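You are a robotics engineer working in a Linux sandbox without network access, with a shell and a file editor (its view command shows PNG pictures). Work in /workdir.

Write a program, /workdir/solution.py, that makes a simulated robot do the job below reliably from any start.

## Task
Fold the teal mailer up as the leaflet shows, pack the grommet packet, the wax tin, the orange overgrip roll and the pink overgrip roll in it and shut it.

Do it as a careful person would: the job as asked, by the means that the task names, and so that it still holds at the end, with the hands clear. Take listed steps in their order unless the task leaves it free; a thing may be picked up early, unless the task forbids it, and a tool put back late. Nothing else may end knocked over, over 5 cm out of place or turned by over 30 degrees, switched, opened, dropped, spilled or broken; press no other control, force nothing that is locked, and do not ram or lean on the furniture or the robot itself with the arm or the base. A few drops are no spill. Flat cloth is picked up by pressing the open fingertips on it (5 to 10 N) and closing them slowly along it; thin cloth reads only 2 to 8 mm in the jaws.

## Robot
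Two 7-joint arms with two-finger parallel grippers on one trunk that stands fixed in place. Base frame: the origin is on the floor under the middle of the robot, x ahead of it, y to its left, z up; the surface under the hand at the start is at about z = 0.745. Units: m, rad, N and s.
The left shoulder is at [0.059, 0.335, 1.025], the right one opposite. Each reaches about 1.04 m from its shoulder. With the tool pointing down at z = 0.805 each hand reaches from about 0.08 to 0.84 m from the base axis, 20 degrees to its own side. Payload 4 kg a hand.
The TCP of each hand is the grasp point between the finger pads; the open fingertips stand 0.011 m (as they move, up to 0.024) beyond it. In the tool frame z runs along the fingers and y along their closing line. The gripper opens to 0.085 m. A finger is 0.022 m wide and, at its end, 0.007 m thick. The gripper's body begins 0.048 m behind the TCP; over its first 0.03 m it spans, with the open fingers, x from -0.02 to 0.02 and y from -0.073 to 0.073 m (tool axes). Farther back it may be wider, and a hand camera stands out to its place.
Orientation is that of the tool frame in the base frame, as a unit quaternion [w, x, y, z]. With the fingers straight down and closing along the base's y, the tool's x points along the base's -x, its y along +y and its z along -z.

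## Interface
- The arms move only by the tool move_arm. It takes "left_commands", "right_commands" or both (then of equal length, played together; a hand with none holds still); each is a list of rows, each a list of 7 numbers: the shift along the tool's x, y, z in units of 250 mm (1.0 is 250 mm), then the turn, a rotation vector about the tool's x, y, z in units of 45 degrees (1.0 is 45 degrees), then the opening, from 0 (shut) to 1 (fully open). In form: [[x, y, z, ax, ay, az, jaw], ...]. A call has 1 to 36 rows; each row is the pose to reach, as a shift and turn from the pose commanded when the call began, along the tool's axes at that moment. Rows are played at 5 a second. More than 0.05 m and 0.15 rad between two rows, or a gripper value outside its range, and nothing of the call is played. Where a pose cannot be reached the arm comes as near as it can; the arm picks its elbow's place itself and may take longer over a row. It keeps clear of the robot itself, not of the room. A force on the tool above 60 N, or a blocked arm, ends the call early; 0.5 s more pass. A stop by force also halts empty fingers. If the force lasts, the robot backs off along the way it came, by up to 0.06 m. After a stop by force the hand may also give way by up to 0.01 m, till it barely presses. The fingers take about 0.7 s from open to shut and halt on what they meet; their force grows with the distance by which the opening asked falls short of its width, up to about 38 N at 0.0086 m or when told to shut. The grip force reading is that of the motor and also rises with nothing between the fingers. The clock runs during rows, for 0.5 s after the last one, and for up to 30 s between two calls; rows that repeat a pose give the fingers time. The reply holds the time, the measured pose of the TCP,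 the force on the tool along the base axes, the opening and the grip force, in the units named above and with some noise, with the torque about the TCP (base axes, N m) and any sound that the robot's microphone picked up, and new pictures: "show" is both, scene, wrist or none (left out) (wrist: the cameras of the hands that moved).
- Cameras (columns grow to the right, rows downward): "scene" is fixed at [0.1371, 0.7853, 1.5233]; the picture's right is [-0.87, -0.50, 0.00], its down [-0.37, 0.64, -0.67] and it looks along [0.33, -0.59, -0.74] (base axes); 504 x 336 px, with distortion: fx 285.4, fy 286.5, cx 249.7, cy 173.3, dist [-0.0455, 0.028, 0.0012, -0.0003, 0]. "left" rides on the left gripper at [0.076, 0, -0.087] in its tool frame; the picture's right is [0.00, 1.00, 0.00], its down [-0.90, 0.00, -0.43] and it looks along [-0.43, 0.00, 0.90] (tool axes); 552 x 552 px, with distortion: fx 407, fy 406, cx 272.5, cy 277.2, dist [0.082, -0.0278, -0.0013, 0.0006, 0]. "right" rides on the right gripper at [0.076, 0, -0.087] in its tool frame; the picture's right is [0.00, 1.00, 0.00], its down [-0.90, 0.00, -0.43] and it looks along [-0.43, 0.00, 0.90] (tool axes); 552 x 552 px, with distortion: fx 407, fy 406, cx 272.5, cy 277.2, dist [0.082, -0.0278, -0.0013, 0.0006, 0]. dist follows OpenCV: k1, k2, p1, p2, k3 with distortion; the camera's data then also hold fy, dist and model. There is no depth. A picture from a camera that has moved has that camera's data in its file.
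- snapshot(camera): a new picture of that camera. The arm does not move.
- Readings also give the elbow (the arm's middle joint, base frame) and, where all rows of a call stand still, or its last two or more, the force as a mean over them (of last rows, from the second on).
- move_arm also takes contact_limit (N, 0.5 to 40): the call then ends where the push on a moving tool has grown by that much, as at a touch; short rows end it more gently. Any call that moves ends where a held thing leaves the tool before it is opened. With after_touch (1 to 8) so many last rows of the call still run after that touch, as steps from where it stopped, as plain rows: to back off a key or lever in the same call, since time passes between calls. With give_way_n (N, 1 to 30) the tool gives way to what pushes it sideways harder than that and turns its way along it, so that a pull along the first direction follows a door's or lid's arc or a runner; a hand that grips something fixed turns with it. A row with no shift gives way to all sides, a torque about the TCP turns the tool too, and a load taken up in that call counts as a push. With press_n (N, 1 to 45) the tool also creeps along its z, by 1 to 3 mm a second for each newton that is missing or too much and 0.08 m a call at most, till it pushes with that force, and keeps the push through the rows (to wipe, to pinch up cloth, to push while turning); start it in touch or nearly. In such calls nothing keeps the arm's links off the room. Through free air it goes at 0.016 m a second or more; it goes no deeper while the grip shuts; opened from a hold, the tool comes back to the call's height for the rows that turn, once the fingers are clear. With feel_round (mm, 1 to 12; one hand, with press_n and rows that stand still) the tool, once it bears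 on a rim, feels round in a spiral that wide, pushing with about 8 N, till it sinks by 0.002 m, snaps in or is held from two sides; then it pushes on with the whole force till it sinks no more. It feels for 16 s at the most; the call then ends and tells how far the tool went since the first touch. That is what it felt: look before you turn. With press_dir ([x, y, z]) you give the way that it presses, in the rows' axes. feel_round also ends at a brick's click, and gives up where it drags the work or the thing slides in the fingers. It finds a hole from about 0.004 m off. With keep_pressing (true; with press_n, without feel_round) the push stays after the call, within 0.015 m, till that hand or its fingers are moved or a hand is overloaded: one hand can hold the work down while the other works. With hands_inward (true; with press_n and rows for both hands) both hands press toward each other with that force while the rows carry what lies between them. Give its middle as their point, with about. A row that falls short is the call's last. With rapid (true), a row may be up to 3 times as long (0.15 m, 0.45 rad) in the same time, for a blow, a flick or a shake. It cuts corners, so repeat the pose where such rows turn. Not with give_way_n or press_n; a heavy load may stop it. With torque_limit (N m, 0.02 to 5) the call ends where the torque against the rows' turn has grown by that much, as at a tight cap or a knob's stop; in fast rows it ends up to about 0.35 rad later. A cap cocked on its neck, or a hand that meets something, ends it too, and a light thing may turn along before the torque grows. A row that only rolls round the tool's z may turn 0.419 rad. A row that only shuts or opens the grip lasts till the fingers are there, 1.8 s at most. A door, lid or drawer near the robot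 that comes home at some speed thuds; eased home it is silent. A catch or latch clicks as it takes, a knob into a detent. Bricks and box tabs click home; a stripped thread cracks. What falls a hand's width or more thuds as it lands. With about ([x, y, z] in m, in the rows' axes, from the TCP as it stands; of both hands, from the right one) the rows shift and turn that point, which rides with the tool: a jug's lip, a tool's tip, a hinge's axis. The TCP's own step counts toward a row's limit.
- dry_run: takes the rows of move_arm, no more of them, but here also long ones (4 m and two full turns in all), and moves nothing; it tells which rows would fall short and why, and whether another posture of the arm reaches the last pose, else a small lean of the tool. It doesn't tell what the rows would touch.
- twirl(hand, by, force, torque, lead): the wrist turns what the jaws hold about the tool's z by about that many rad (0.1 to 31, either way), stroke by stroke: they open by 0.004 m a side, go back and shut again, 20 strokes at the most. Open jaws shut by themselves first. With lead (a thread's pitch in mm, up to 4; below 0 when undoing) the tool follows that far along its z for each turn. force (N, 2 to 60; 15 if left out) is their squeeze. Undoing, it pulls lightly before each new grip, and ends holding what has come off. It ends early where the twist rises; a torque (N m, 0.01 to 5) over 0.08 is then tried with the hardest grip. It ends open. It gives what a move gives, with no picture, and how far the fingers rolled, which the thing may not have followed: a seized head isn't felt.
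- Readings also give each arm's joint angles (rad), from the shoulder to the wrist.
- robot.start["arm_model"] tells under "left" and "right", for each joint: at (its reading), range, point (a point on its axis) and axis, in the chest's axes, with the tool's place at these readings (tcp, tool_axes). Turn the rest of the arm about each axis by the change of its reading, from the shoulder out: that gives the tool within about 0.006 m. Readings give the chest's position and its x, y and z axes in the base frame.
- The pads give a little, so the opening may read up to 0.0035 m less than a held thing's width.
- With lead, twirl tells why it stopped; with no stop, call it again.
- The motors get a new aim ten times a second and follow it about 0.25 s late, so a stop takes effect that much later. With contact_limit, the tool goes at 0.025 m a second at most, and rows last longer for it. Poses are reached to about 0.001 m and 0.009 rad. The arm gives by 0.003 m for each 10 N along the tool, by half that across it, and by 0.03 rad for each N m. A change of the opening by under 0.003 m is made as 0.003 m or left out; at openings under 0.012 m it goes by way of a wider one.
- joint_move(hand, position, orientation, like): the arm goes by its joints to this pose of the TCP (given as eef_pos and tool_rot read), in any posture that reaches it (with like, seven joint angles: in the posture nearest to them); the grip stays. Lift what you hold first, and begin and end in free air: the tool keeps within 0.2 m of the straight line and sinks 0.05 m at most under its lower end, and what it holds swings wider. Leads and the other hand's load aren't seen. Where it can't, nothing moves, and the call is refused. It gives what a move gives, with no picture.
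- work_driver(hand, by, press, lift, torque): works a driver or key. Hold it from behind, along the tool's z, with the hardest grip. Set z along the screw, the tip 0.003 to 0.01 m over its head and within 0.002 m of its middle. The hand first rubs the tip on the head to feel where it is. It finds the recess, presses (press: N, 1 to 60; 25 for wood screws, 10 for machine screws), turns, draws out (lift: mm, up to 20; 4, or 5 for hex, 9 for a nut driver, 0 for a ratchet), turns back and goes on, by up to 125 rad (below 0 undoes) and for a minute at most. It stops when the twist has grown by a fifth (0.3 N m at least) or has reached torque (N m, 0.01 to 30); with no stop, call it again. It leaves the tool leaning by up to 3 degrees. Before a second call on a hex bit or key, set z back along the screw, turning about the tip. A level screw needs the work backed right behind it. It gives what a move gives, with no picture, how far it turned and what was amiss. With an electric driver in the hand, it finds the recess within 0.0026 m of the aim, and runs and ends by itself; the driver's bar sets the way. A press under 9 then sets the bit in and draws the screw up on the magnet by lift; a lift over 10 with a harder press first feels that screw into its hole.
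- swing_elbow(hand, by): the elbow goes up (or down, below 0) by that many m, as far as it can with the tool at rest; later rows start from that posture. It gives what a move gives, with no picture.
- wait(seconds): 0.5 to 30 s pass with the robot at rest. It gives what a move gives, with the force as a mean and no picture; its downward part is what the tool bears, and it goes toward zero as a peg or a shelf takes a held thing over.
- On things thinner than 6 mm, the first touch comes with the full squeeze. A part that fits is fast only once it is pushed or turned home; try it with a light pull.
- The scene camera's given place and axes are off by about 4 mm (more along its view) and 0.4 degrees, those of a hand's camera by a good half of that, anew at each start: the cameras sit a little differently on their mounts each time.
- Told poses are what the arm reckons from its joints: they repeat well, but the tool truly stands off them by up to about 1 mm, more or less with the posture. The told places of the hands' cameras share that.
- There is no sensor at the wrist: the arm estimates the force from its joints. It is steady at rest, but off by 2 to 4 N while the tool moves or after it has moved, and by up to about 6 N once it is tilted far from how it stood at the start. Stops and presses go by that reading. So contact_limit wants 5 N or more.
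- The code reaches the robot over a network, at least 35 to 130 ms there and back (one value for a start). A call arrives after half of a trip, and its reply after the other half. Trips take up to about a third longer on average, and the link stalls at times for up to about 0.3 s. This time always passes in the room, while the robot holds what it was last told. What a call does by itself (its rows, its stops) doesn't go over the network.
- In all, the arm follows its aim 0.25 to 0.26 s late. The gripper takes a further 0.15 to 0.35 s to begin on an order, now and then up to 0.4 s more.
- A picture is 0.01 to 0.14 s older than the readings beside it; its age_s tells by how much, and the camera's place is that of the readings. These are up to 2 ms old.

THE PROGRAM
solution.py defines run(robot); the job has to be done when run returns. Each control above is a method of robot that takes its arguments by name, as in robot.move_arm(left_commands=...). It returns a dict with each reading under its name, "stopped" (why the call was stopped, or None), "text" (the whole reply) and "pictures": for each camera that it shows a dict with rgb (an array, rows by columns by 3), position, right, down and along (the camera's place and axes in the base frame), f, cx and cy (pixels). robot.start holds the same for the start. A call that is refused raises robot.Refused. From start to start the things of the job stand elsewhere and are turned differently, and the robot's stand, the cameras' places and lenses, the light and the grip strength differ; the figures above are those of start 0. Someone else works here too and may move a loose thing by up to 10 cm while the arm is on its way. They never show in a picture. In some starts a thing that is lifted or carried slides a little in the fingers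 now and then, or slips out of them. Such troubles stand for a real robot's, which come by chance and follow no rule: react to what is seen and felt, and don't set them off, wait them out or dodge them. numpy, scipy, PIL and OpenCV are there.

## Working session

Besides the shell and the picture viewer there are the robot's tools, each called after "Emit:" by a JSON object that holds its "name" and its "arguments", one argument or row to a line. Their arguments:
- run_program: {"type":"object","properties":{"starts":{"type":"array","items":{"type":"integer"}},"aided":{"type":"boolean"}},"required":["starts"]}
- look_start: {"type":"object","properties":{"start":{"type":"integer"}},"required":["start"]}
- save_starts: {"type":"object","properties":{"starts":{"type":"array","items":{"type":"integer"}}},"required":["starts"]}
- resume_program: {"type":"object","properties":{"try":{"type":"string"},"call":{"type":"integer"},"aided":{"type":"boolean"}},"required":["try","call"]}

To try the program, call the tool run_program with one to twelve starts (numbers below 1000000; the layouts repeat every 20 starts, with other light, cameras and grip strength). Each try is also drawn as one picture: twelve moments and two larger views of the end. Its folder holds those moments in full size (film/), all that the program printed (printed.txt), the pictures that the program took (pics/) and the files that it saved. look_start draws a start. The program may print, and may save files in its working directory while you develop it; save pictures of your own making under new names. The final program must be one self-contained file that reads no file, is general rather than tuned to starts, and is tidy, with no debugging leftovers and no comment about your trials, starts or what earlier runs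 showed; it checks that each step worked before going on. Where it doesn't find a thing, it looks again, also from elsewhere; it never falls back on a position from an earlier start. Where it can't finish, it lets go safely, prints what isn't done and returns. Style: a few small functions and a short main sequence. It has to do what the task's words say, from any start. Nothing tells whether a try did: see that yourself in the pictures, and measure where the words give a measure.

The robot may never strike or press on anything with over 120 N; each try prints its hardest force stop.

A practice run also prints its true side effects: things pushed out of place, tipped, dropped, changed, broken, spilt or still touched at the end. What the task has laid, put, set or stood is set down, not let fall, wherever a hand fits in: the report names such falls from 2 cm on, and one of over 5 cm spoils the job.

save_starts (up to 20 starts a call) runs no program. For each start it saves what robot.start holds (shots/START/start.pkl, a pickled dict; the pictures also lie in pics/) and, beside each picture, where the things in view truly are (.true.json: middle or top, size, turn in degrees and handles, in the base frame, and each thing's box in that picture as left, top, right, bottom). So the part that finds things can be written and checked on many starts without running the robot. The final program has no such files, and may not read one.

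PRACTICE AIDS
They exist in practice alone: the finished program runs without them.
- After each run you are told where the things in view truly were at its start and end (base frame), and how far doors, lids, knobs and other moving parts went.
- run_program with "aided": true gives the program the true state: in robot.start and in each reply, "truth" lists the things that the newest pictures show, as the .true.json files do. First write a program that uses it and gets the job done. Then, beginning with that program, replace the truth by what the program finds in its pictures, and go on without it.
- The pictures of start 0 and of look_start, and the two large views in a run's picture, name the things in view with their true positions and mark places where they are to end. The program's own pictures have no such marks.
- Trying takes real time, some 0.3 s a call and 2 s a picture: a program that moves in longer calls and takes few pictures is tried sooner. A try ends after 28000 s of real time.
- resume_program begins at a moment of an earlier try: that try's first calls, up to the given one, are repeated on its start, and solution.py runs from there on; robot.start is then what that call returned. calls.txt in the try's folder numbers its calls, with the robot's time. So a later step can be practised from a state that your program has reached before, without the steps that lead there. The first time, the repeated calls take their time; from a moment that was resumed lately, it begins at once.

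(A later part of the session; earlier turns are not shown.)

```bash
cd /workdir && ls && wc -l src/*.py dev.py
```

```text
__pycache__
chain.py
chk.py
col.py
dev.py
dev_survey.py
exp.py
exp34.py
fake.py
kin.py
lg
lib.py
mk.sh
old
pics
runs
shots
solution.py
src
start0
t1.py
t2.py
t3.py
t4.py
tab.py
v
vis.py
  108 src/1_base.py
   84 src/2_model.py
  151 src/3_vision.py
  214 src/4_rig.py
  228 src/5_fold.py
    0 src/6_pack.py
   79 src/7_close.py
   69 src/8_main.py
   62 dev.py
  995 total
```

```bash
cd /workdir && cat src/1_base.py src/2_model.py src/3_vision.py
```

```text
"""Folds the teal mailer up, packs the four things in it and shuts it.

Lengths are in mm and angles in degrees. Hand poses are given in the mailer's frame: its origin lies
on the table under the middle of the mailer's floor, X runs to the right, Y toward the lid and Z up.
Card springs back about half of the way, so each flap is bent well past the angle it is to keep.
"""
from collections import Counter, namedtuple
from contextlib import suppress
from functools import partial
from itertools import product

import cv2
import numpy as np
from scipy.ndimage import map_coordinates
from scipy.spatial.transform import Rotation

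TABLE = 745.0
LEFT, RIGHT = -1, 1
SIDE = {LEFT: "left", RIGHT: "right"}
X, Y, Z = np.eye(3)


class Setback(Exception):
    """A step did not go as it should."""


# ---------------------------------------------------------------- geometry

def sin(angle):
    return np.sin(np.radians(angle))


def cos(angle):
    return np.cos(np.radians(angle))


def unit(vector):
    return np.asarray(vector, float) / np.linalg.norm(vector)


def about(axis, angle):
    return Rotation.from_rotvec(axis * np.radians(angle))


def swing(along, normal, angle):
    """A panel's direction and inner normal after it has been folded up by the angle."""
    return along * cos(angle) + normal * sin(angle), normal * cos(angle) - along * sin(angle)


def between(*keys, steps=4):
    """The key tuples, with evenly spaced ones put in between."""
    return [keys[0]] + [t for a, b in zip(keys, keys[1:]) for t in np.linspace(a, b, steps + 1)[1:]]


def aim(fingers, camera):
    """Tool rotation with the fingers along one direction and the camera toward another."""
    z = unit(fingers)
    x = unit(camera - z * np.dot(camera, z))
    return Rotation.from_matrix(np.column_stack([x, np.cross(z, x), z]))


def tilt(to_right, to_back, camera=-Y):
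    """Fingers down, the hand leaning by these angles toward +X and +Y."""
    return aim([-sin(to_right) / cos(to_right), -sin(to_back) / cos(to_back), -1], camera)


def lean(side, backward, elevation, roll=0):
    """The hand lies out to one side of its fingertip, the camera on top."""
    out = np.array([side * cos(backward), sin(backward), 0])
    return aim(-swing(out, Z, elevation)[0], Z) * about(Z, side * roll)


def finger_reach(gap):
    """How far the fingertips stand beyond the TCP at this opening."""
    return np.sqrt(57.15 ** 2 - (gap / 2 - 4.9) ** 2) - 32.9 + gap / 94


class Pose(namedtuple("Pose", "tip turn gap")):
    """The point between the fingertips, the tool's rotation and the opening."""

    def __new__(cls, tip, turn, gap=0.0):
        return super().__new__(cls, np.asarray(tip, float), turn, float(gap))

    def moved(self, x=0, y=0, z=0):
        return Pose(self.tip + [x, y, z], self.turn, self.gap)

    def backed(self, distance):
        return self.moved(*self.turn.apply(-distance * Z))

    def opened(self, gap):
        return Pose(self.tip, self.turn, gap)

    def toward(self, other, part):
        turn = self.turn * Rotation.from_rotvec(part * (self.turn.inv() * other.turn).as_rotvec())
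        return Pose(self.tip + part * (other.tip - self.tip), turn, self.gap + part * (other.gap - self.gap))


def touching(point, normal, turn):
    """Pose in which the shut fingers just touch a face with that outward normal."""
    corners = [[a * x, b * y, -h] for a in (-1, 1) for b in (-1, 1) for x, y, h in ((11, 6.5, 0), (10, 12.5, 6))]
    return Pose(point - normal * (turn.apply(corners) @ normal).min(), turn)


def viewing(target, distance, turn):
    """Pose from which the hand's camera sees the target in the part of the picture that is free of fingers."""
    return Pose(target + turn.apply([0.24 * distance - 76, 0, 111 - 0.97 * distance]), turn)


# ---------------------------------------------------------------- the mailer

def oblong(length, half_width):
    return [(0, -half_width), (length, -half_width), (length, half_width), (0, half_width)]


EAR = [(0, 2.5), (58, 2.5), (62, 6.5), (62, 44.5), (37, 58.5), (0, 60.5)]
WING = [(0, 2), (18.6, 8.5), (30.6, 23.5), (42.6, 41.5), (53, 59), (53, 104), (0, 122.5)]
TUCK = [(0, -87.4), (40, -87.4), (51, -81), (56.5, -68), (56.5, 68), (51, 81), (40, 87.4), (0, 87.4)]
INNER_WALL = [(0, -63.5), (61.5, -60), (61.5, 60), (0, 63.5)]
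HINGES = ["back", "front", "lid", "tuck"] + [
    f"{side} {part}" for side in SIDE.values() for part in ("back ear", "front ear", "wing", "outer", "top", "inner")]


class Panel(namedtuple("Panel", "root along across normal outline")):
    """A flat piece of card: a point of its crease, its axes, the normal to the inside, and its outline."""

    def at(self, along, across=0, inward=0):
        return self.root + along * self.along + across * self.across + inward * self.normal

    def next(self, length, angle, outline):
        """The panel that hangs on this one's far edge."""
        along, normal = swing(self.along, self.normal, angle)
        return Panel(self.at(length), along, self.across, normal, outline)

    def flap(self, across, angle, outline):
        """The panel that hangs on one of this one's side edges."""
        along, normal = swing(np.sign(across) * self.across, self.normal, angle)
        return Panel(self.at(0, across), along, self.along, normal, outline)


def end_wall(end, angle):
    """The back wall (end 1) or the front wall (end -1)."""
    return Panel(1.5 * Z, end * Y, X, Z, None).next(66.5, angle, oblong(63, 100))


def side_wall(side, outer, top, inner):
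    """The outer wall, the narrow top and the inner wall of one side."""
    first = Panel(1.5 * Z, side * X, Y, Z, None).next(103.2, outer, oblong(63.1, 67.5))
    second = first.next(63.1, top, oblong(6.7, 64))
    return first, second, second.next(6.7, inner, INNER_WALL)


def lid_panel(angle, back=89):
    return end_wall(1, back).next(63, angle, oblong(129.5, 92.4))


def tuck_panel(lid, angle):
    return lid.next(129.5, angle, TUCK)


def wing_panel(lid, side, angle):
    return lid.flap(side * 92.4, angle, WING)


def ear_panel(wall, side, angle):
    return wall.flap(side * 100, angle, EAR)


def locked(state, side):
    """Whether that side's inner wall hangs straight down from an upright outer wall."""
    outer, top, inner = (state[f"{SIDE[side]} {part}"] for part in ("outer", "top", "inner"))
    return outer > 82 and top + inner > 165


def mailer_panels(state):
    back, front = end_wall(1, state["back"]), end_wall(-1, state["front"])
    lid = lid_panel(state["lid"], state["back"])
    panels = [Panel(1.5 * Z - 66.5 * Y, Y, X, Z, oblong(133, 103.2)), back, front, lid, tuck_panel(lid, state["tuck"])]
    for side, name in SIDE.items():
        panels += [ear_panel(back, side, state[name + " back ear"]), ear_panel(front, side, state[name + " front ear"]),
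                   wing_panel(lid, side, state[name + " wing"]),
                   *side_wall(side, *(state[f"{name} {part}"] for part in ("outer", "top", "inner")))]
    return panels


def mailer_shape(state):
    """The corners of all panels in the room, and the panel's normal at each."""
    panels, turn = mailer_panels(state), about(Z, state["yaw"]).as_matrix()
    corners = np.vstack([p.root + np.dot(p.outline, [p.along, p.across]) for p in panels])
    normals = np.repeat([p.normal for p in panels], [len(p.outline) for p in panels], axis=0)
    return corners @ turn.T + [state["x"], state["y"], 0], normals @ turn.T


# ---------------------------------------------------------------- seeing the mailer

MOUNTS = {f"{camera} camera {k}": spread for camera in SIDE.values() for k, spread in enumerate((2, 2, 3, .25, .25, .25))}
FLAT = dict.fromkeys(HINGES + list(MOUNTS), 0.0) | {"x": 410.0, "y": 220.0, "yaw": -90.0}
PLACE = {"x": 40, "y": 40, "yaw": 15}
PANEL_ENDS = np.cumsum([len(panel.outline) for panel in mailer_panels(FLAT)])


def edge_weights():
    """The matrix that turns the panels' corners into points all along their edges."""
    corners = mailer_shape(FLAT)[0]
    return np.vstack([np.linspace(a, b, int(np.linalg.norm((a - b) @ corners) / 5) + 3)[1:-1]
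                      for panel in np.split(np.eye(len(corners)), PANEL_ENDS[:-1])
                      for a, b in zip(panel, np.roll(panel, 1, axis=0))])


EDGES = edge_weights()


def disc(radius):
    return cv2.getStructuringElement(cv2.MORPH_ELLIPSE, (2 * radius + 1,) * 2)


def despeckled(mask, radius):
    return cv2.morphologyEx(np.uint8(mask), cv2.MORPH_OPEN, disc(radius)) > 0


def widened(mask, radius):
    return cv2.dilate(np.uint8(mask), disc(radius)) > 0


def edge_distance(mask):
    """Each pixel's distance from the mask's edge, negative inside. Narrow slits don't count."""
    mask = cv2.morphologyEx(np.uint8(mask), cv2.MORPH_CLOSE, disc(3))
    outside, inside = (cv2.distanceTransform(m, cv2.DIST_L2, 5) for m in (1 - mask, mask))
    return cv2.GaussianBlur(np.clip(np.where(mask, 0.5 - inside, outside - 0.5), -300, 300), (0, 0), 0.8)


def sample(image, pixels):
    return map_coordinates(image, pixels[:, ::-1].T, order=1)


def balanced(rgb):
    """The colours without the camera's cast: the grey of the table becomes 1."""
    pixels = rgb[::4, ::4].reshape(-1, 3)
    grey = pixels[(pixels.min(1) > 60) & (pixels.max(1) < 1.45 * pixels.min(1))]
    return rgb / np.float32(np.median(grey, axis=0) if len(grey) > 200 else 160)


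class Picture:
    """A picture freed of distortion and cast, with its teal part and the part that no black gripper hides."""

    def __init__(self, camera, data):
        self.camera = camera
        self.place = 1000 * np.array(data["position"]) - TABLE * Z
        self.axes = np.array([data["right"], data["down"], data["along"]])
        self.lens = np.array([[data["f"], 0, data["cx"]], [0, data["fy"], data["cy"]], [0, 0, 1]])
        plain = cv2.undistort(np.float32(data["rgb"]), self.lens, np.array(data["dist"]))
        self.rgb = balanced(cv2.GaussianBlur(plain, (0, 0), 0.8))
        red, green, blue = np.moveaxis(self.rgb, 2, 0)
        tint = (green + blue) / 2 - red
        self.teal = widened(despeckled(tint > 0.4 * red + 0.05, 1), 2) & (tint > cv2.dilate(tint, disc(2)) / 2)
        dark = despeckled((self.rgb.max(2) < 0.36) & ~self.teal, 2)
        dark[[0, -1]] = dark[:, [0, -1]] = True
        self.clear = ~widened(dark, 7)
        self.distance = edge_distance(self.teal)

    def mounted(self, state):
        """The camera's true place and axes."""
        error = [state.get(f"{self.camera} camera {k}", 0.0) for k in range(6)]
        return self.place + error[:3] @ self.axes, Rotation.from_rotvec(np.radians(error[3:])).as_matrix() @ self.axes

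    def pixels(self, state, points):
        place, axes = self.mounted(state)
        seen = (points - place) @ (self.lens @ axes).T
        return seen[:, :2] / np.maximum(seen[:, 2:], 20)

    def points(self, state, pixels, height):
        """Where the pixels' rays meet the level plane of that height."""
        place, axes = self.mounted(state)
        rays = np.column_stack([pixels, np.ones(len(pixels))]) @ np.linalg.inv(self.lens @ axes).T
        return place + rays * (height - place[2]) / np.minimum(rays[:, 2:], -1e-3)

    def facing(self, shape):
        """The corners of the faces that are turned to the camera; the cut edges are not teal."""
        corners, normals = shape
        return corners + 1.5 * normals * np.sign(np.sum((self.place - corners) * normals, axis=1, keepdims=True))

    def covered(self, state, shape):
        """The part of the picture that the mailer covers."""
        mask = np.zeros(self.teal.shape, np.uint8)
        for face in np.split(np.int32(np.round(16 * self.pixels(state, self.facing(shape)))), PANEL_ENDS[:-1]):
            cv2.fillPoly(mask, [face], 1, shift=4)
        return mask > 0

    def outline(self, state, shape):
        """The edge points that are seen on the mailer's outline."""
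        pixels = self.pixels(state, EDGES @ self.facing(shape))
        outside = sample(edge_distance(self.covered(state, shape)), pixels) > -1.1
        return EDGES[outside & (sample(np.float32(self.clear), pixels) > 0.99)]


def outlines(state, pictures):
    shape = mailer_shape(state)
    return {picture: picture.outline(state, shape) for picture in pictures}


def misses(state, chosen):
    """By how many pixels each chosen point of the outline misses the edge of the teal."""
    shape = mailer_shape(state)
    return np.concatenate([sample(picture.distance, picture.pixels(state, edges @ picture.facing(shape)))
                           for picture, edges in chosen.items()])


def agreement(state, pictures):
    """The part of the mailer's outline that is found in the pictures."""
    miss = misses(state, outlines(state, pictures))
    return np.sum(np.abs(miss) < 2) / max(len(miss), 50)


def cover(state, pictures):
    """How much more teal than else the mailer would cover in the pictures."""
    shape = mailer_shape(state)
    return sum(2 * p.teal[seen].sum() - seen.sum() for p in pictures for seen in [p.covered(state, shape) & p.clear])


def fit(state, pictures, spreads):
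    """The nearby state that fits the pictures best. spreads names what may change, and by about how much."""
    def changed(change):
        return state | {name: state[name] + spreads[name] * c for name, c in zip(spreads, change)}
    change, each = np.zeros(len(spreads)), np.eye(len(spreads))
    for tolerance in (20, 14, 10, 7, 5, 3.5, 2.5, 2, 1.5, 1.5):
        chosen = outlines(changed(change), pictures)
        miss = misses(changed(change), chosen)
        slopes = np.array([(misses(changed(change + 0.01 * one), chosen) - miss) / 0.01 for one in each])
        weighted = slopes / (1 + (miss / tolerance) ** 2) ** 2 / (3 * tolerance) ** 2
        change -= np.linalg.solve(weighted @ slopes.T + each, weighted @ miss + change)
    return changed(change)


def search(state, pictures, hinges=()):
    """The state that covers the teal best, of places all round this one and of all angles of the hinges named."""
    for shift, turn in ((50, 15), (20, 6)):
        state = max((state | {"x": state["x"] + shift * i, "y": state["y"] + shift * j, "yaw": state["yaw"] + turn * k}
                     for i, j, k in product(range(-3, 4), range(-3, 4), range(-2, 3))), key=lambda s: cover(s, pictures))
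        for hinge in hinges:
            angles = sorted(range(0, 101, 10), key=lambda angle: abs(angle - state[hinge]))
            state = max((state | {hinge: float(angle)} for angle in angles), key=lambda s: cover(s, pictures))
    return state
```

```bash
cd /workdir && cat src/4_rig.py src/5_fold.py
```

```text
# ---------------------------------------------------------------- the arms

POSTURE = [-0.2, 0.5, -0.7, 1.45, 0.3, 1.4, 2.5]


class Rig:
    """Moves the hands in the mailer's frame and keeps what is known of the mailer and the cameras."""

    def __init__(self, robot):
        self.robot, self.reply = robot, robot.start
        self.state = dict(FLAT)
        self.aims = {hand: self.reading(hand) for hand in SIDE}
        self.expected = {}
        self.holds = {}
        self.sounds = ""

    def to_room(self, pose):
        frame = about(Z, self.state["yaw"])
        return Pose(frame.apply(pose.tip) + [self.state["x"], self.state["y"], 0], frame * pose.turn, pose.gap)

    def to_mailer(self, pose):
        frame = about(Z, -self.state["yaw"])
        return Pose(frame.apply(pose.tip - [self.state["x"], self.state["y"], 0]), frame * pose.turn, pose.gap)

    def reading(self, hand):
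        """The hand's measured pose in the room."""
        gap = np.clip(1000 * self.reply[SIDE[hand] + "_grip_width"], 0, 85)
        turn = Rotation.from_quat(np.roll(self.reply[SIDE[hand] + "_tool_rot"], -1))
        tcp = 1000 * np.array(self.reply[SIDE[hand] + "_eef_pos"]) - TABLE * Z
        return Pose(tcp, turn, gap).backed(-finger_reach(gap))

    def measured(self, hand):
        return self.to_mailer(self.reading(hand))

    def aimed(self, hand):
        return self.to_mailer(self.aims[hand])

    def push_up(self, hand):
        return self.reply[SIDE[hand] + "_ft_force"][2]

    def squeeze(self, hand):
        return self.reply[SIDE[hand] + "_grip_force"]

    def go(self, hand, *poses, **options):
        self.together({hand: poses}, **options)

    def together(self, paths, step=30, turn=7, **options):
        """Leads the hands through their poses in step with each other, in rows of at most that shift and turn."""
        paths = {hand: [self.aims[hand]] + [self.to_room(pose) for pose in path] for hand, path in paths.items()}
        rows = {hand: [] for hand in paths}
        for legs in zip(*(zip(path, path[1:]) for path in paths.values())):
            size = max(max(np.linalg.norm(b.tip - a.tip) / step, np.degrees((a.turn.inv() * b.turn).magnitude()) / turn,
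                           np.linalg.norm(b.backed(finger_reach(b.gap)).tip - a.backed(finger_reach(a.gap)).tip) / 45)
                       for a, b in legs)
            count = max(1, int(np.ceil(size - 1e-6)))
            for hand, (a, b) in zip(paths, legs):
                rows[hand] += [a.toward(b, k / count) for k in range(1, count + 1)]
        for first in range(0, len(next(iter(rows.values()))), 36):
            self.play({hand: poses[first:first + 36] for hand, poses in rows.items()}, **options)
            if self.reply["stopped"]:
                break

    def play(self, rows, **options):
        """One call of move_arm. Any stop but a touch that was asked for is a setback."""
        def row(start, pose):
            shift = pose.backed(finger_reach(pose.gap)).tip - start.backed(finger_reach(start.gap)).tip
            return [*(start.turn.inv().apply(shift) / 250).tolist(),
                    *((start.turn.inv() * pose.turn).as_rotvec() / (np.pi / 4)).tolist(), float(np.clip(pose.gap / 85, 0, 1))]
        commands = {SIDE[hand] + "_commands": [row(self.aims[hand], pose) for pose in poses] for hand, poses in rows.items()}
        self.reply = self.robot.move_arm(**commands, **options)
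        self.sounds += str(self.reply.get("heard") or "")
        self.aims.update({hand: poses[-1] for hand, poses in rows.items()})
        short = "out of reach" in self.reply["text"]
        if self.reply["stopped"] or short:
            self.aims = {hand: self.reading(hand) for hand in SIDE}
            self.holds = {}
            if short or "as much as was asked" not in self.reply["text"]:
                raise Setback(self.reply["stopped"] or "a pose was out of reach")

    def reset(self, hand, pose, like=None):
        """Goes to the pose by the joints, which also makes the commanded pose known exactly."""
        pose = self.to_room(pose).opened(self.aims[hand].gap)
        self.reply = self.robot.joint_move(
            hand=SIDE[hand], position=((pose.backed(finger_reach(pose.gap)).tip + TABLE * Z) / 1000).tolist(),
            orientation=np.roll(pose.turn.as_quat(), 1).tolist(), like=like or list(self.reply[SIDE[hand] + "_joint angles"]))
        self.aims[hand] = self.reading(hand) if self.reply["stopped"] else pose

    def picture(self, camera):
        return Picture(camera, self.robot.snapshot(camera=camera)["pictures"][camera])


# ---------------------------------------------------------------- moves that many steps share

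DOWN = tilt(0, 0)
HOME = {LEFT: viewing([0, 20, 50], 410, tilt(-26, -12, 0.6 * X - Y)), RIGHT: viewing([0, 20, 50], 410, tilt(26, -12))}


def travel(rig, paths):
    rig.together(paths, step=45, turn=8)


def pictures_from(rig, poses):
    """Brings the hands to rest at these poses and returns their cameras' pictures."""
    travel(rig, {hand: [pose] for hand, pose in poses.items()})
    for hand, pose in poses.items():
        rig.reset(hand, pose)
    return [rig.picture(SIDE[hand]) for hand in poses]


def unwind(rig):
    """Brings both arms to the posture from which the wrists can turn inward."""
    for hand in sorted(SIDE, key=lambda hand: -rig.reply[SIDE[hand] + "_joint angles"][6]):
        for x, z in ((0, 300), (-60, 360), (60, 330)):
            with suppress(rig.robot.Refused):
                rig.reset(hand, Pose([190 + 230 * hand, 30 + x, z], DOWN), POSTURE)
                break


def survey(rig):
    """Finds the flat blank and, from its outline in several views, how the cameras sit on their mounts."""
    views = [{hand: viewing([0, 70, 0], 450, tilt(30 * hand, -6, -hand * X)) for hand in SIDE},
             {hand: viewing([0, 40, 0], 430, tilt(41 * hand, -7, -hand * X - 0.4 * Y)) for hand in SIDE}, HOME]
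    unwind(rig)
    for _ in range(3):
        pictures = []
        for poses in views:
            pictures += pictures_from(rig, poses)
            if poses is views[0] or agreement(rig.state, pictures) < 0.3:
                rig.state = fit(search(rig.state, pictures), pictures, PLACE)
        rig.state = fit(rig.state, pictures, PLACE | MOUNTS)
        if min(agreement(rig.state, [picture]) for picture in pictures) > 0.75:
            return
    raise Setback("the flat mailer is not to be seen")


def look(rig):
    """Measures the mailer's place and angles from the home poses, starting from what the last step should have done."""
    spreads = PLACE | dict.fromkeys(HINGES, 1.5) | dict.fromkeys(set(rig.expected) & set(HINGES), 10)
    guesses = [rig.state | rig.expected, rig.state]
    rig.state, hinges, rig.expected = guesses[0], [name for name in HINGES if name in rig.expected], {}
    for _ in range(3):
        pictures = pictures_from(rig, HOME)
        fits = [fit(guess, pictures, spreads) for guess in guesses]
        if max(agreement(state, pictures) for state in fits) < 0.8:
            fits += [fit(search(guess, pictures, hinges), pictures, spreads) for guess in guesses]
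        best = max(fits, key=lambda state: agreement(state, pictures))
        shift = np.hypot(best["x"] - rig.state["x"], best["y"] - rig.state["y"])
        rig.state, guesses = best, [best]
        if agreement(best, pictures) > 0.6 and shift < 60:
            return
    raise Setback("the mailer is not to be seen as it should be")


def check_place(rig):
    """A last look before touching the mailer, in case it has been moved."""
    pictures = [rig.picture(camera) for camera in ("scene", *SIDE.values())]
    found = search(rig.state, pictures)
    teal = sum(picture.teal.sum() for picture in pictures)
    if (np.hypot(found["x"] - rig.state["x"], found["y"] - rig.state["y"]) > 15
            and cover(found, pictures) - cover(rig.state, pictures) > 0.04 * teal):
        rig.expected = {name: found[name] for name in PLACE}
        raise Setback("the mailer has been moved")


def hold(rig, hand, pose, force, slant=0.25):
    """Holds the mailer down: the shut fingers are aimed as far into it as gives the force."""
    rig.go(hand, pose.moved(z=12), pose.moved(z=7), pose.moved(z=2))
    free, way, depth = rig.push_up(hand), unit(-slant * pose.turn.apply(Z) * [1, 1, 0] - Z), 9
    rig.holds[hand] = pose
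    for _ in range(3):
        rig.go(hand, *[pose.moved(*depth * way)] * 2, step=3)
        felt = rig.push_up(hand) - free
        if felt > 0.88 * force or depth >= 34:
            break
        depth = min(34, depth * min(2.5, force / max(felt, 1)))
    if felt < force / 2:
        raise Setback("the holding hand met nothing")


def release(rig, hand):
    pose = rig.holds.pop(hand, rig.aimed(hand))
    rig.go(hand, pose, pose.moved(z=10), step=8)
    travel(rig, {hand: [pose.backed(50).moved(z=50)]})


def on_floor(side, x=33, y=-5, backward=0, elevation=62):
    """Where a hand holds the mailer's floor, leaning out to its own side."""
    return touching(np.array([side * x, y, 3]), Z, lean(side, backward, elevation))


def above(pose):
    return [pose.backed(70).moved(z=70), pose.moved(z=35)]


def pinch(rig, paths):
    """Leads the open fingers along the paths and shuts them on the card."""
    rig.together(paths, step=15)
    rig.together({hand: [path[-1].opened(0)] * 2 for hand, path in paths.items()})
    if not all(0.6 < rig.measured(hand).gap < 14 for hand in paths):
        raise Setback("the fingers missed the card")


def back_off(rig):
    """Lets go of whatever is touched and draws both hands back."""
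    for hand in SIDE:
        pose = rig.measured(hand)
        if pose.tip[2] < 260:
            pose = pose.opened(pose.gap if hand in rig.holds else min(85, pose.gap + 14))
            for goal in (pose, pose.backed(70), pose.backed(90).moved(z=60)):
                with suppress(Setback):
                    rig.go(hand, goal, goal, step=15)
    rig.holds = {}


# ---------------------------------------------------------------- folding

def lift_flap(rig, hand, held, edge, outward, turn, radius, give):
    """Creases a flap that lies flat and gets a fingertip under it, while the other hand holds the mailer.

    The fingertip is pressed against the flap's edge till the arm gives by so much, and lifts the edge by friction.
    Returns the function that gives the fingertip's poses on the flap's arc.
    """
    beside = Pose(np.array(edge) + 16.5 * outward, turn)
    travel(rig, {hand: above(beside), -hand: above(held)})
    check_place(rig)
    hold(rig, -hand, held, 42)
    rig.go(hand, beside.moved(z=5))
    rig.go(hand, beside.moved(z=-3), step=2)
    pose, push = beside.moved(*-outward).moved(z=rig.measured(hand).tip[2] - 0.3), give + 4
    rig.go(hand, pose)
    for _ in range(4):
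        pose = pose.moved(*-push * outward)
        rig.go(hand, pose, step=3)
        push = give - (rig.measured(hand).tip - pose.tip) @ outward
        if push < 0.8:
            break

    def arc(angle, farther=0, lower=0):
        spoke = swing(outward, Z, angle)[0] * (radius + farther)
        return Pose(pose.tip * [1, 1, 0] - radius * outward + spoke - lower * Z, turn)
    rig.go(hand, *map(arc, range(2, 47, 2)))
    rig.go(hand, arc(46, 10), arc(25, 18, 8), arc(13, 18, 9), step=8)
    return arc


def lift_wing(rig):
    """Stands the lid's left wing up, as a handle."""
    rig.expected = {"left wing": 37}
    held = on_floor(RIGHT, 25, 200, -20, 58)
    arc = lift_flap(rig, LEFT, held, [-145.5, 210, 0], -X, tilt(0, 0, X), 48, 5.5)
    rig.go(LEFT, *(arc(angle, 4, 10) for angle in range(18, 79, 5)))
    rig.go(LEFT, arc(50, 14, 0), arc(50, 14, 0).moved(-20, 0, 60), step=15)
    release(rig, RIGHT)


def wing_handle(back, wing, out=23, gap=0, lid=0):
    """The left hand's grip on the left wing, from the side."""
    panel = wing_panel(lid_panel(lid, back), LEFT, wing)
    return Pose(panel.at(out, 50), aim(-panel.along, panel.across), gap)


def fold_back(rig):
    """Swings the lid forward by its wing, which creases the back wall."""
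    rig.expected = {"back": 62, "lid": 0, "left wing": 5}
    start, held = rig.state["back"], on_floor(RIGHT, -20, -10, -25, 58)

    def swung(back, **options):
        return wing_handle(back, np.interp(back, [20, 45, 70, 90, 115, 140], [45, 42, 32, 22, 0, -22]), **options)
    wing = rig.state["left wing"] + 6
    waiting = wing_handle(start, wing, 80, 38)
    travel(rig, {LEFT: [waiting.moved(z=90), waiting], RIGHT: above(held)})
    check_place(rig)
    hold(rig, RIGHT, held, 40)
    pinch(rig, {LEFT: [wing_handle(start, wing, gap=38)]})
    rig.go(LEFT, *map(swung, np.linspace(start, 95, 20)))
    release(rig, RIGHT)
    travel(rig, {RIGHT: [HOME[RIGHT].moved(80, -60, -60)]})
    rig.go(LEFT, *map(swung, [*range(100, 146, 5), *range(140, 69, -5)]))
    rig.go(LEFT, *[swung(70, gap=34)] * 3, swung(70, out=85, gap=34))


def drag(rig, place):
    """Slides the mailer to that place, by the left wall once it stands and by the wing before that."""
    rig.expected = dict(zip(PLACE, place))
    if locked(rig.state, LEFT):
        grip = Pose([-100, 0, 37], DOWN)
    else:
        grip = wing_handle(rig.state["back"], rig.state["left wing"], lid=rig.state["lid"])
    travel(rig, {LEFT: [grip.backed(70).moved(z=50).opened(36), grip.backed(60).opened(36)]})
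    check_place(rig)
    pinch(rig, {LEFT: [grip.opened(36)]})
    start = rig.to_room(grip.moved(z=1.5))
    rig.state = rig.state | rig.expected
    start, end = rig.to_mailer(start), grip.moved(z=1.5)
    rig.together({LEFT: [start, end, grip], RIGHT: [rig.aimed(RIGHT), HOME[RIGHT], HOME[RIGHT]]}, step=15, turn=3)
    rig.go(LEFT, *[grip.opened(36)] * 3, grip.backed(65).opened(36))


def fold_front(rig):
    """Creases the front wall."""
    rig.expected = {"front": 71}

    def pushing(angle, clear=0):
        wall = end_wall(-1, angle)
        return touching(wall.at(50, 30, -1.5 - clear), -wall.normal, tilt(min(20, (angle - 80) / 1.5), 0))
    arc = lift_flap(rig, RIGHT, on_floor(LEFT, -15, 20, 0, 55), [30, -128.5, 0], -Y, DOWN, 61.5, 9)
    rig.go(RIGHT, *(arc(angle, 5.5, 10) for angle in range(18, 79, 5)))
    rig.go(RIGHT, *map(pushing, [*range(85, 151, 5), *range(140, 79, -10)]), pushing(70, 5), pushing(65, 20))
    travel(rig, {RIGHT: [pushing(65, 20).moved(60, 0, 90)]})
    release(rig, LEFT)


def pushing_ear(side, end, wall, angle, clear=0):
    ear = ear_panel(end_wall(end, wall), side, angle)
    point = ear.at(np.interp(angle, [0, 90], [44, 48]), np.interp(angle, [0, 45, 100], [33, 30, 20]), -1.5 - clear)
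    return touching(point, -ear.normal, lean(side, end * np.interp(angle, [0, 40, 150], [10, 5, -30]),
                                             np.interp(angle, [0, 150], [40, 52]), end * np.interp(angle, [0, 60], [-20, 0])))


def fold_ears(rig, side):
    """Creases the two ears of one side inward."""
    rig.expected = {f"{SIDE[side]} back ear": 69, f"{SIDE[side]} front ear": 69, "back": rig.state["back"] - 2,
                    "front": rig.state["front"] - 2}
    held = on_floor(-side)
    for end, wall in ((1, "back"), (-1, "front")):
        pushing = partial(pushing_ear, side, end, rig.state[wall])
        first = pushing(0, 12)
        approach = [Pose([side * 195, 0.8 * first.tip[1], 100], first.turn), first.moved(side * 40, end * 8, 15)]
        if -side not in rig.holds:
            travel(rig, {side: approach, -side: above(held)})
            check_place(rig)
            hold(rig, -side, held, 42)
        else:
            travel(rig, {side: approach})
        rig.go(side, first, *map(pushing, [*range(0, 139, 6), *range(125, 64, -10)]))
        rig.go(side, pushing(55, 10), pushing(55, 10).moved(side * 20, 0, 60))
    travel(rig, {side: [HOME[side]]})
    release(rig, -side)


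def on_ridge(side, y=0, z=66):
    return Pose([side * 97, y, z], DOWN)


def deepen_ears(rig, side):
    """With the walls upright, bends both ears of the open side farther in at once."""
    rig.expected = {f"{SIDE[side]} back ear": 80, f"{SIDE[side]} front ear": 80}
    turn = tilt(side * 18, -4, -side * X)

    def pushing(angle, clear=0):
        return Pose([side * (110 + 50 * cos(angle) + 1.5 * sin(angle) + clear), 0, 38], turn,
                    np.interp(angle, [66, 90, 120, 150], [32, 22, 22, 56]))
    travel(rig, {side: [pushing(60, 10).moved(0, 0, 90), pushing(60, 10).moved(5, 0, 35)], -side: above(on_ridge(-side))})
    check_place(rig)
    hold(rig, -side, on_ridge(-side), 26, 0)
    rig.go(side, pushing(60, 10), *map(pushing, [*range(66, 151, 6), *range(150, 77, -12)]), pushing(70, 8))
    travel(rig, {side: [pushing(70, 8).moved(side * 15, 0, 70)]})
    release(rig, -side)


def stand_side(rig, side):
    """Creases one side's outer wall, so that it stands half up."""
    rig.expected = {f"{SIDE[side]} {part}": angle for part, angle in (("outer", 43), ("top", 3), ("inner", 16))}
    turn = tilt(0, 0, -side * X)

    def pushing(outer, inner):
        wall, low = side_wall(side, outer, 0.4 * min(inner, 30), inner - 0.4 * min(inner, 30))[2], outer + inner < 100
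        return Pose(wall.at(61.5 if low else 51.5, 0, -1.5) + [side * 8, 0, -10 * low], turn)
    lift_flap(rig, side, on_floor(-side), [side * 234.5, 0, 0], side * X, turn, 65, 6.5)
    bends = (2, 13), (10, 22), (18, 28), (34, 36), (48, 42), (60, 48), (70, 52), (80, 56)
    rig.go(side, *(pushing(*bend) for bend in bends), step=6)
    rig.go(side, pushing(70, 50), pushing(52, 38), pushing(40, 22), Pose([side * 240, 0, 90], turn), step=12)
    release(rig, -side)


def pressing_ears(side, back, front, part, lower):
    """Open fingers on the tips of one side's ears, which tip the end walls that part of the way to upright."""
    def tips(part):
        return [ear_panel(end_wall(end, angle + (91 - angle) * min(part, 1)), side, 70).at(53, 49.5)
                for end, angle in ((1, back), (-1, front))]
    return Pose(np.mean(tips(part), axis=0) - lower * Z, tilt(side * 5, 0, -side * X), np.subtract(*tips(part + 0.06))[1] - 13)


def rolling(side, outer, top, inner, spot, elevation=None, gap=None, clear=0, lower=0):
    """Open fingers astride a side: the upper one on the inner wall, that far from its crease, the lower on the outer."""
    first, _, wall = side_wall(side, outer, top, inner)
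    point = wall.at(spot, 0, -1.5)
    if elevation is None:
        span = point - first.at(30, 0, -1.5)
        elevation, gap = np.degrees(np.arctan2(-side * span[0], span[2])), np.linalg.norm(span) - 1
    back, up = swing(side * X, Z, elevation)
    point = point - wall.normal * (clear + max(0, 6.5 * up @ wall.normal, (12.5 * up + 6 * back) @ wall.normal))
    return Pose(point - up * gap / 2 - lower * Z, aim(-back, -Y), gap)


def raise_side(rig, side):
    """Pushes the outer wall upright, while the other hand holds the mailer and keeps the end walls upright."""
    keys = between((0, 43, 3, 16, 28, 20, 1), (.25, 62, 4, 19, 29, 28, 1.5), (.6, 80, 5, 21, 30, 36, 2.5),
                   (1, 89, 8, 24, 32, 46, 4), steps=5)
    path = [rolling(side, *key[1:4], 14, *key[4:6]) for key in keys]
    first = rolling(side, 43, 3, 16, 14, 28, 20, clear=12)
    approach = [first.moved(side * 65, 0, 70), first.moved(side * 40, 0, 22)]
    if locked(rig.state, -side):
        travel(rig, {side: approach, -side: above(on_floor(-side))})
        check_place(rig)
        hold(rig, -side, on_floor(-side), 42)
        rig.go(side, first, *path, step=6, turn=3)
    else:
        pressing = partial(pressing_ears, -side, rig.state["back"], rig.state["front"])
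        travel(rig, {side: approach, -side: [pressing(0, -70), pressing(0, -30)]})
        check_place(rig)
        rig.together({side: [first], -side: [pressing(0, -10)]}, step=15)
        rig.together({side: path, -side: [pressing(key[0], key[6]) for key in keys]}, step=6, turn=3)
        rig.go(-side, pressing(1, 18), step=3)
        rig.holds[-side] = pressing(1, 0)


def roll_side(rig, side):
    """Rolls one side's inner wall over the ears and down, and presses its tabs into the slots."""
    rig.expected = {"back": 90, "front": 90} | {f"{SIDE[side]} {part}": 90 for part in
                                                 ("outer", "top", "inner", "back ear", "front ear")}
    raise_side(rig, side)
    creasing = between((89, 8, 24, 0), (91, 20, 35, 1), (91, 50, 42, 4), (91, 80, 42, 8), (91, 100, 22, 16))
    rig.go(side, *(rolling(side, *key[:3], 14, 32, 46, lower=key[3]) for key in creasing[1:]), step=4, turn=3)
    rig.go(side, rolling(side, 90, 90, 30, 14, 32, 46), rolling(side, 88, 60, 22, 14, 32, 46, clear=3),
           rolling(side, 87, 60, 20, 38, clear=4), step=6, turn=3)
    bends = between((87, 60, 20), (89, 70, 35), (90, 80, 55), (90, 76, 72))
    rig.go(side, *(rolling(side, *key, 38) for key in bends[1:]), step=6, turn=3)
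    rig.sounds = ""
    with suppress(Setback):
        rig.go(side, *(Pose([side * (104.7 - max(gap, 9.4) / 2), 0, 36 - gap / 9], DOWN, gap) for gap in (26, 22, 18, 14, 0, 0)))
    rig.go(side, *[on_ridge(side, z=36).moved(side * 3).opened(40)] * 3, on_ridge(side, z=88).opened(40))
    for y in (0, -35, 30):
        rig.go(side, *[on_ridge(side, y, 86)] * 2, on_ridge(side, y, 74))
        rig.go(side, on_ridge(side, y, 52), step=3)
        rig.go(side, on_ridge(side, y, 86), step=12)
        if rig.sounds.count("click") >= 2:
            break
    travel(rig, {side: [on_ridge(side, -20, 150).moved(side * 60)]})
    release(rig, -side)
```

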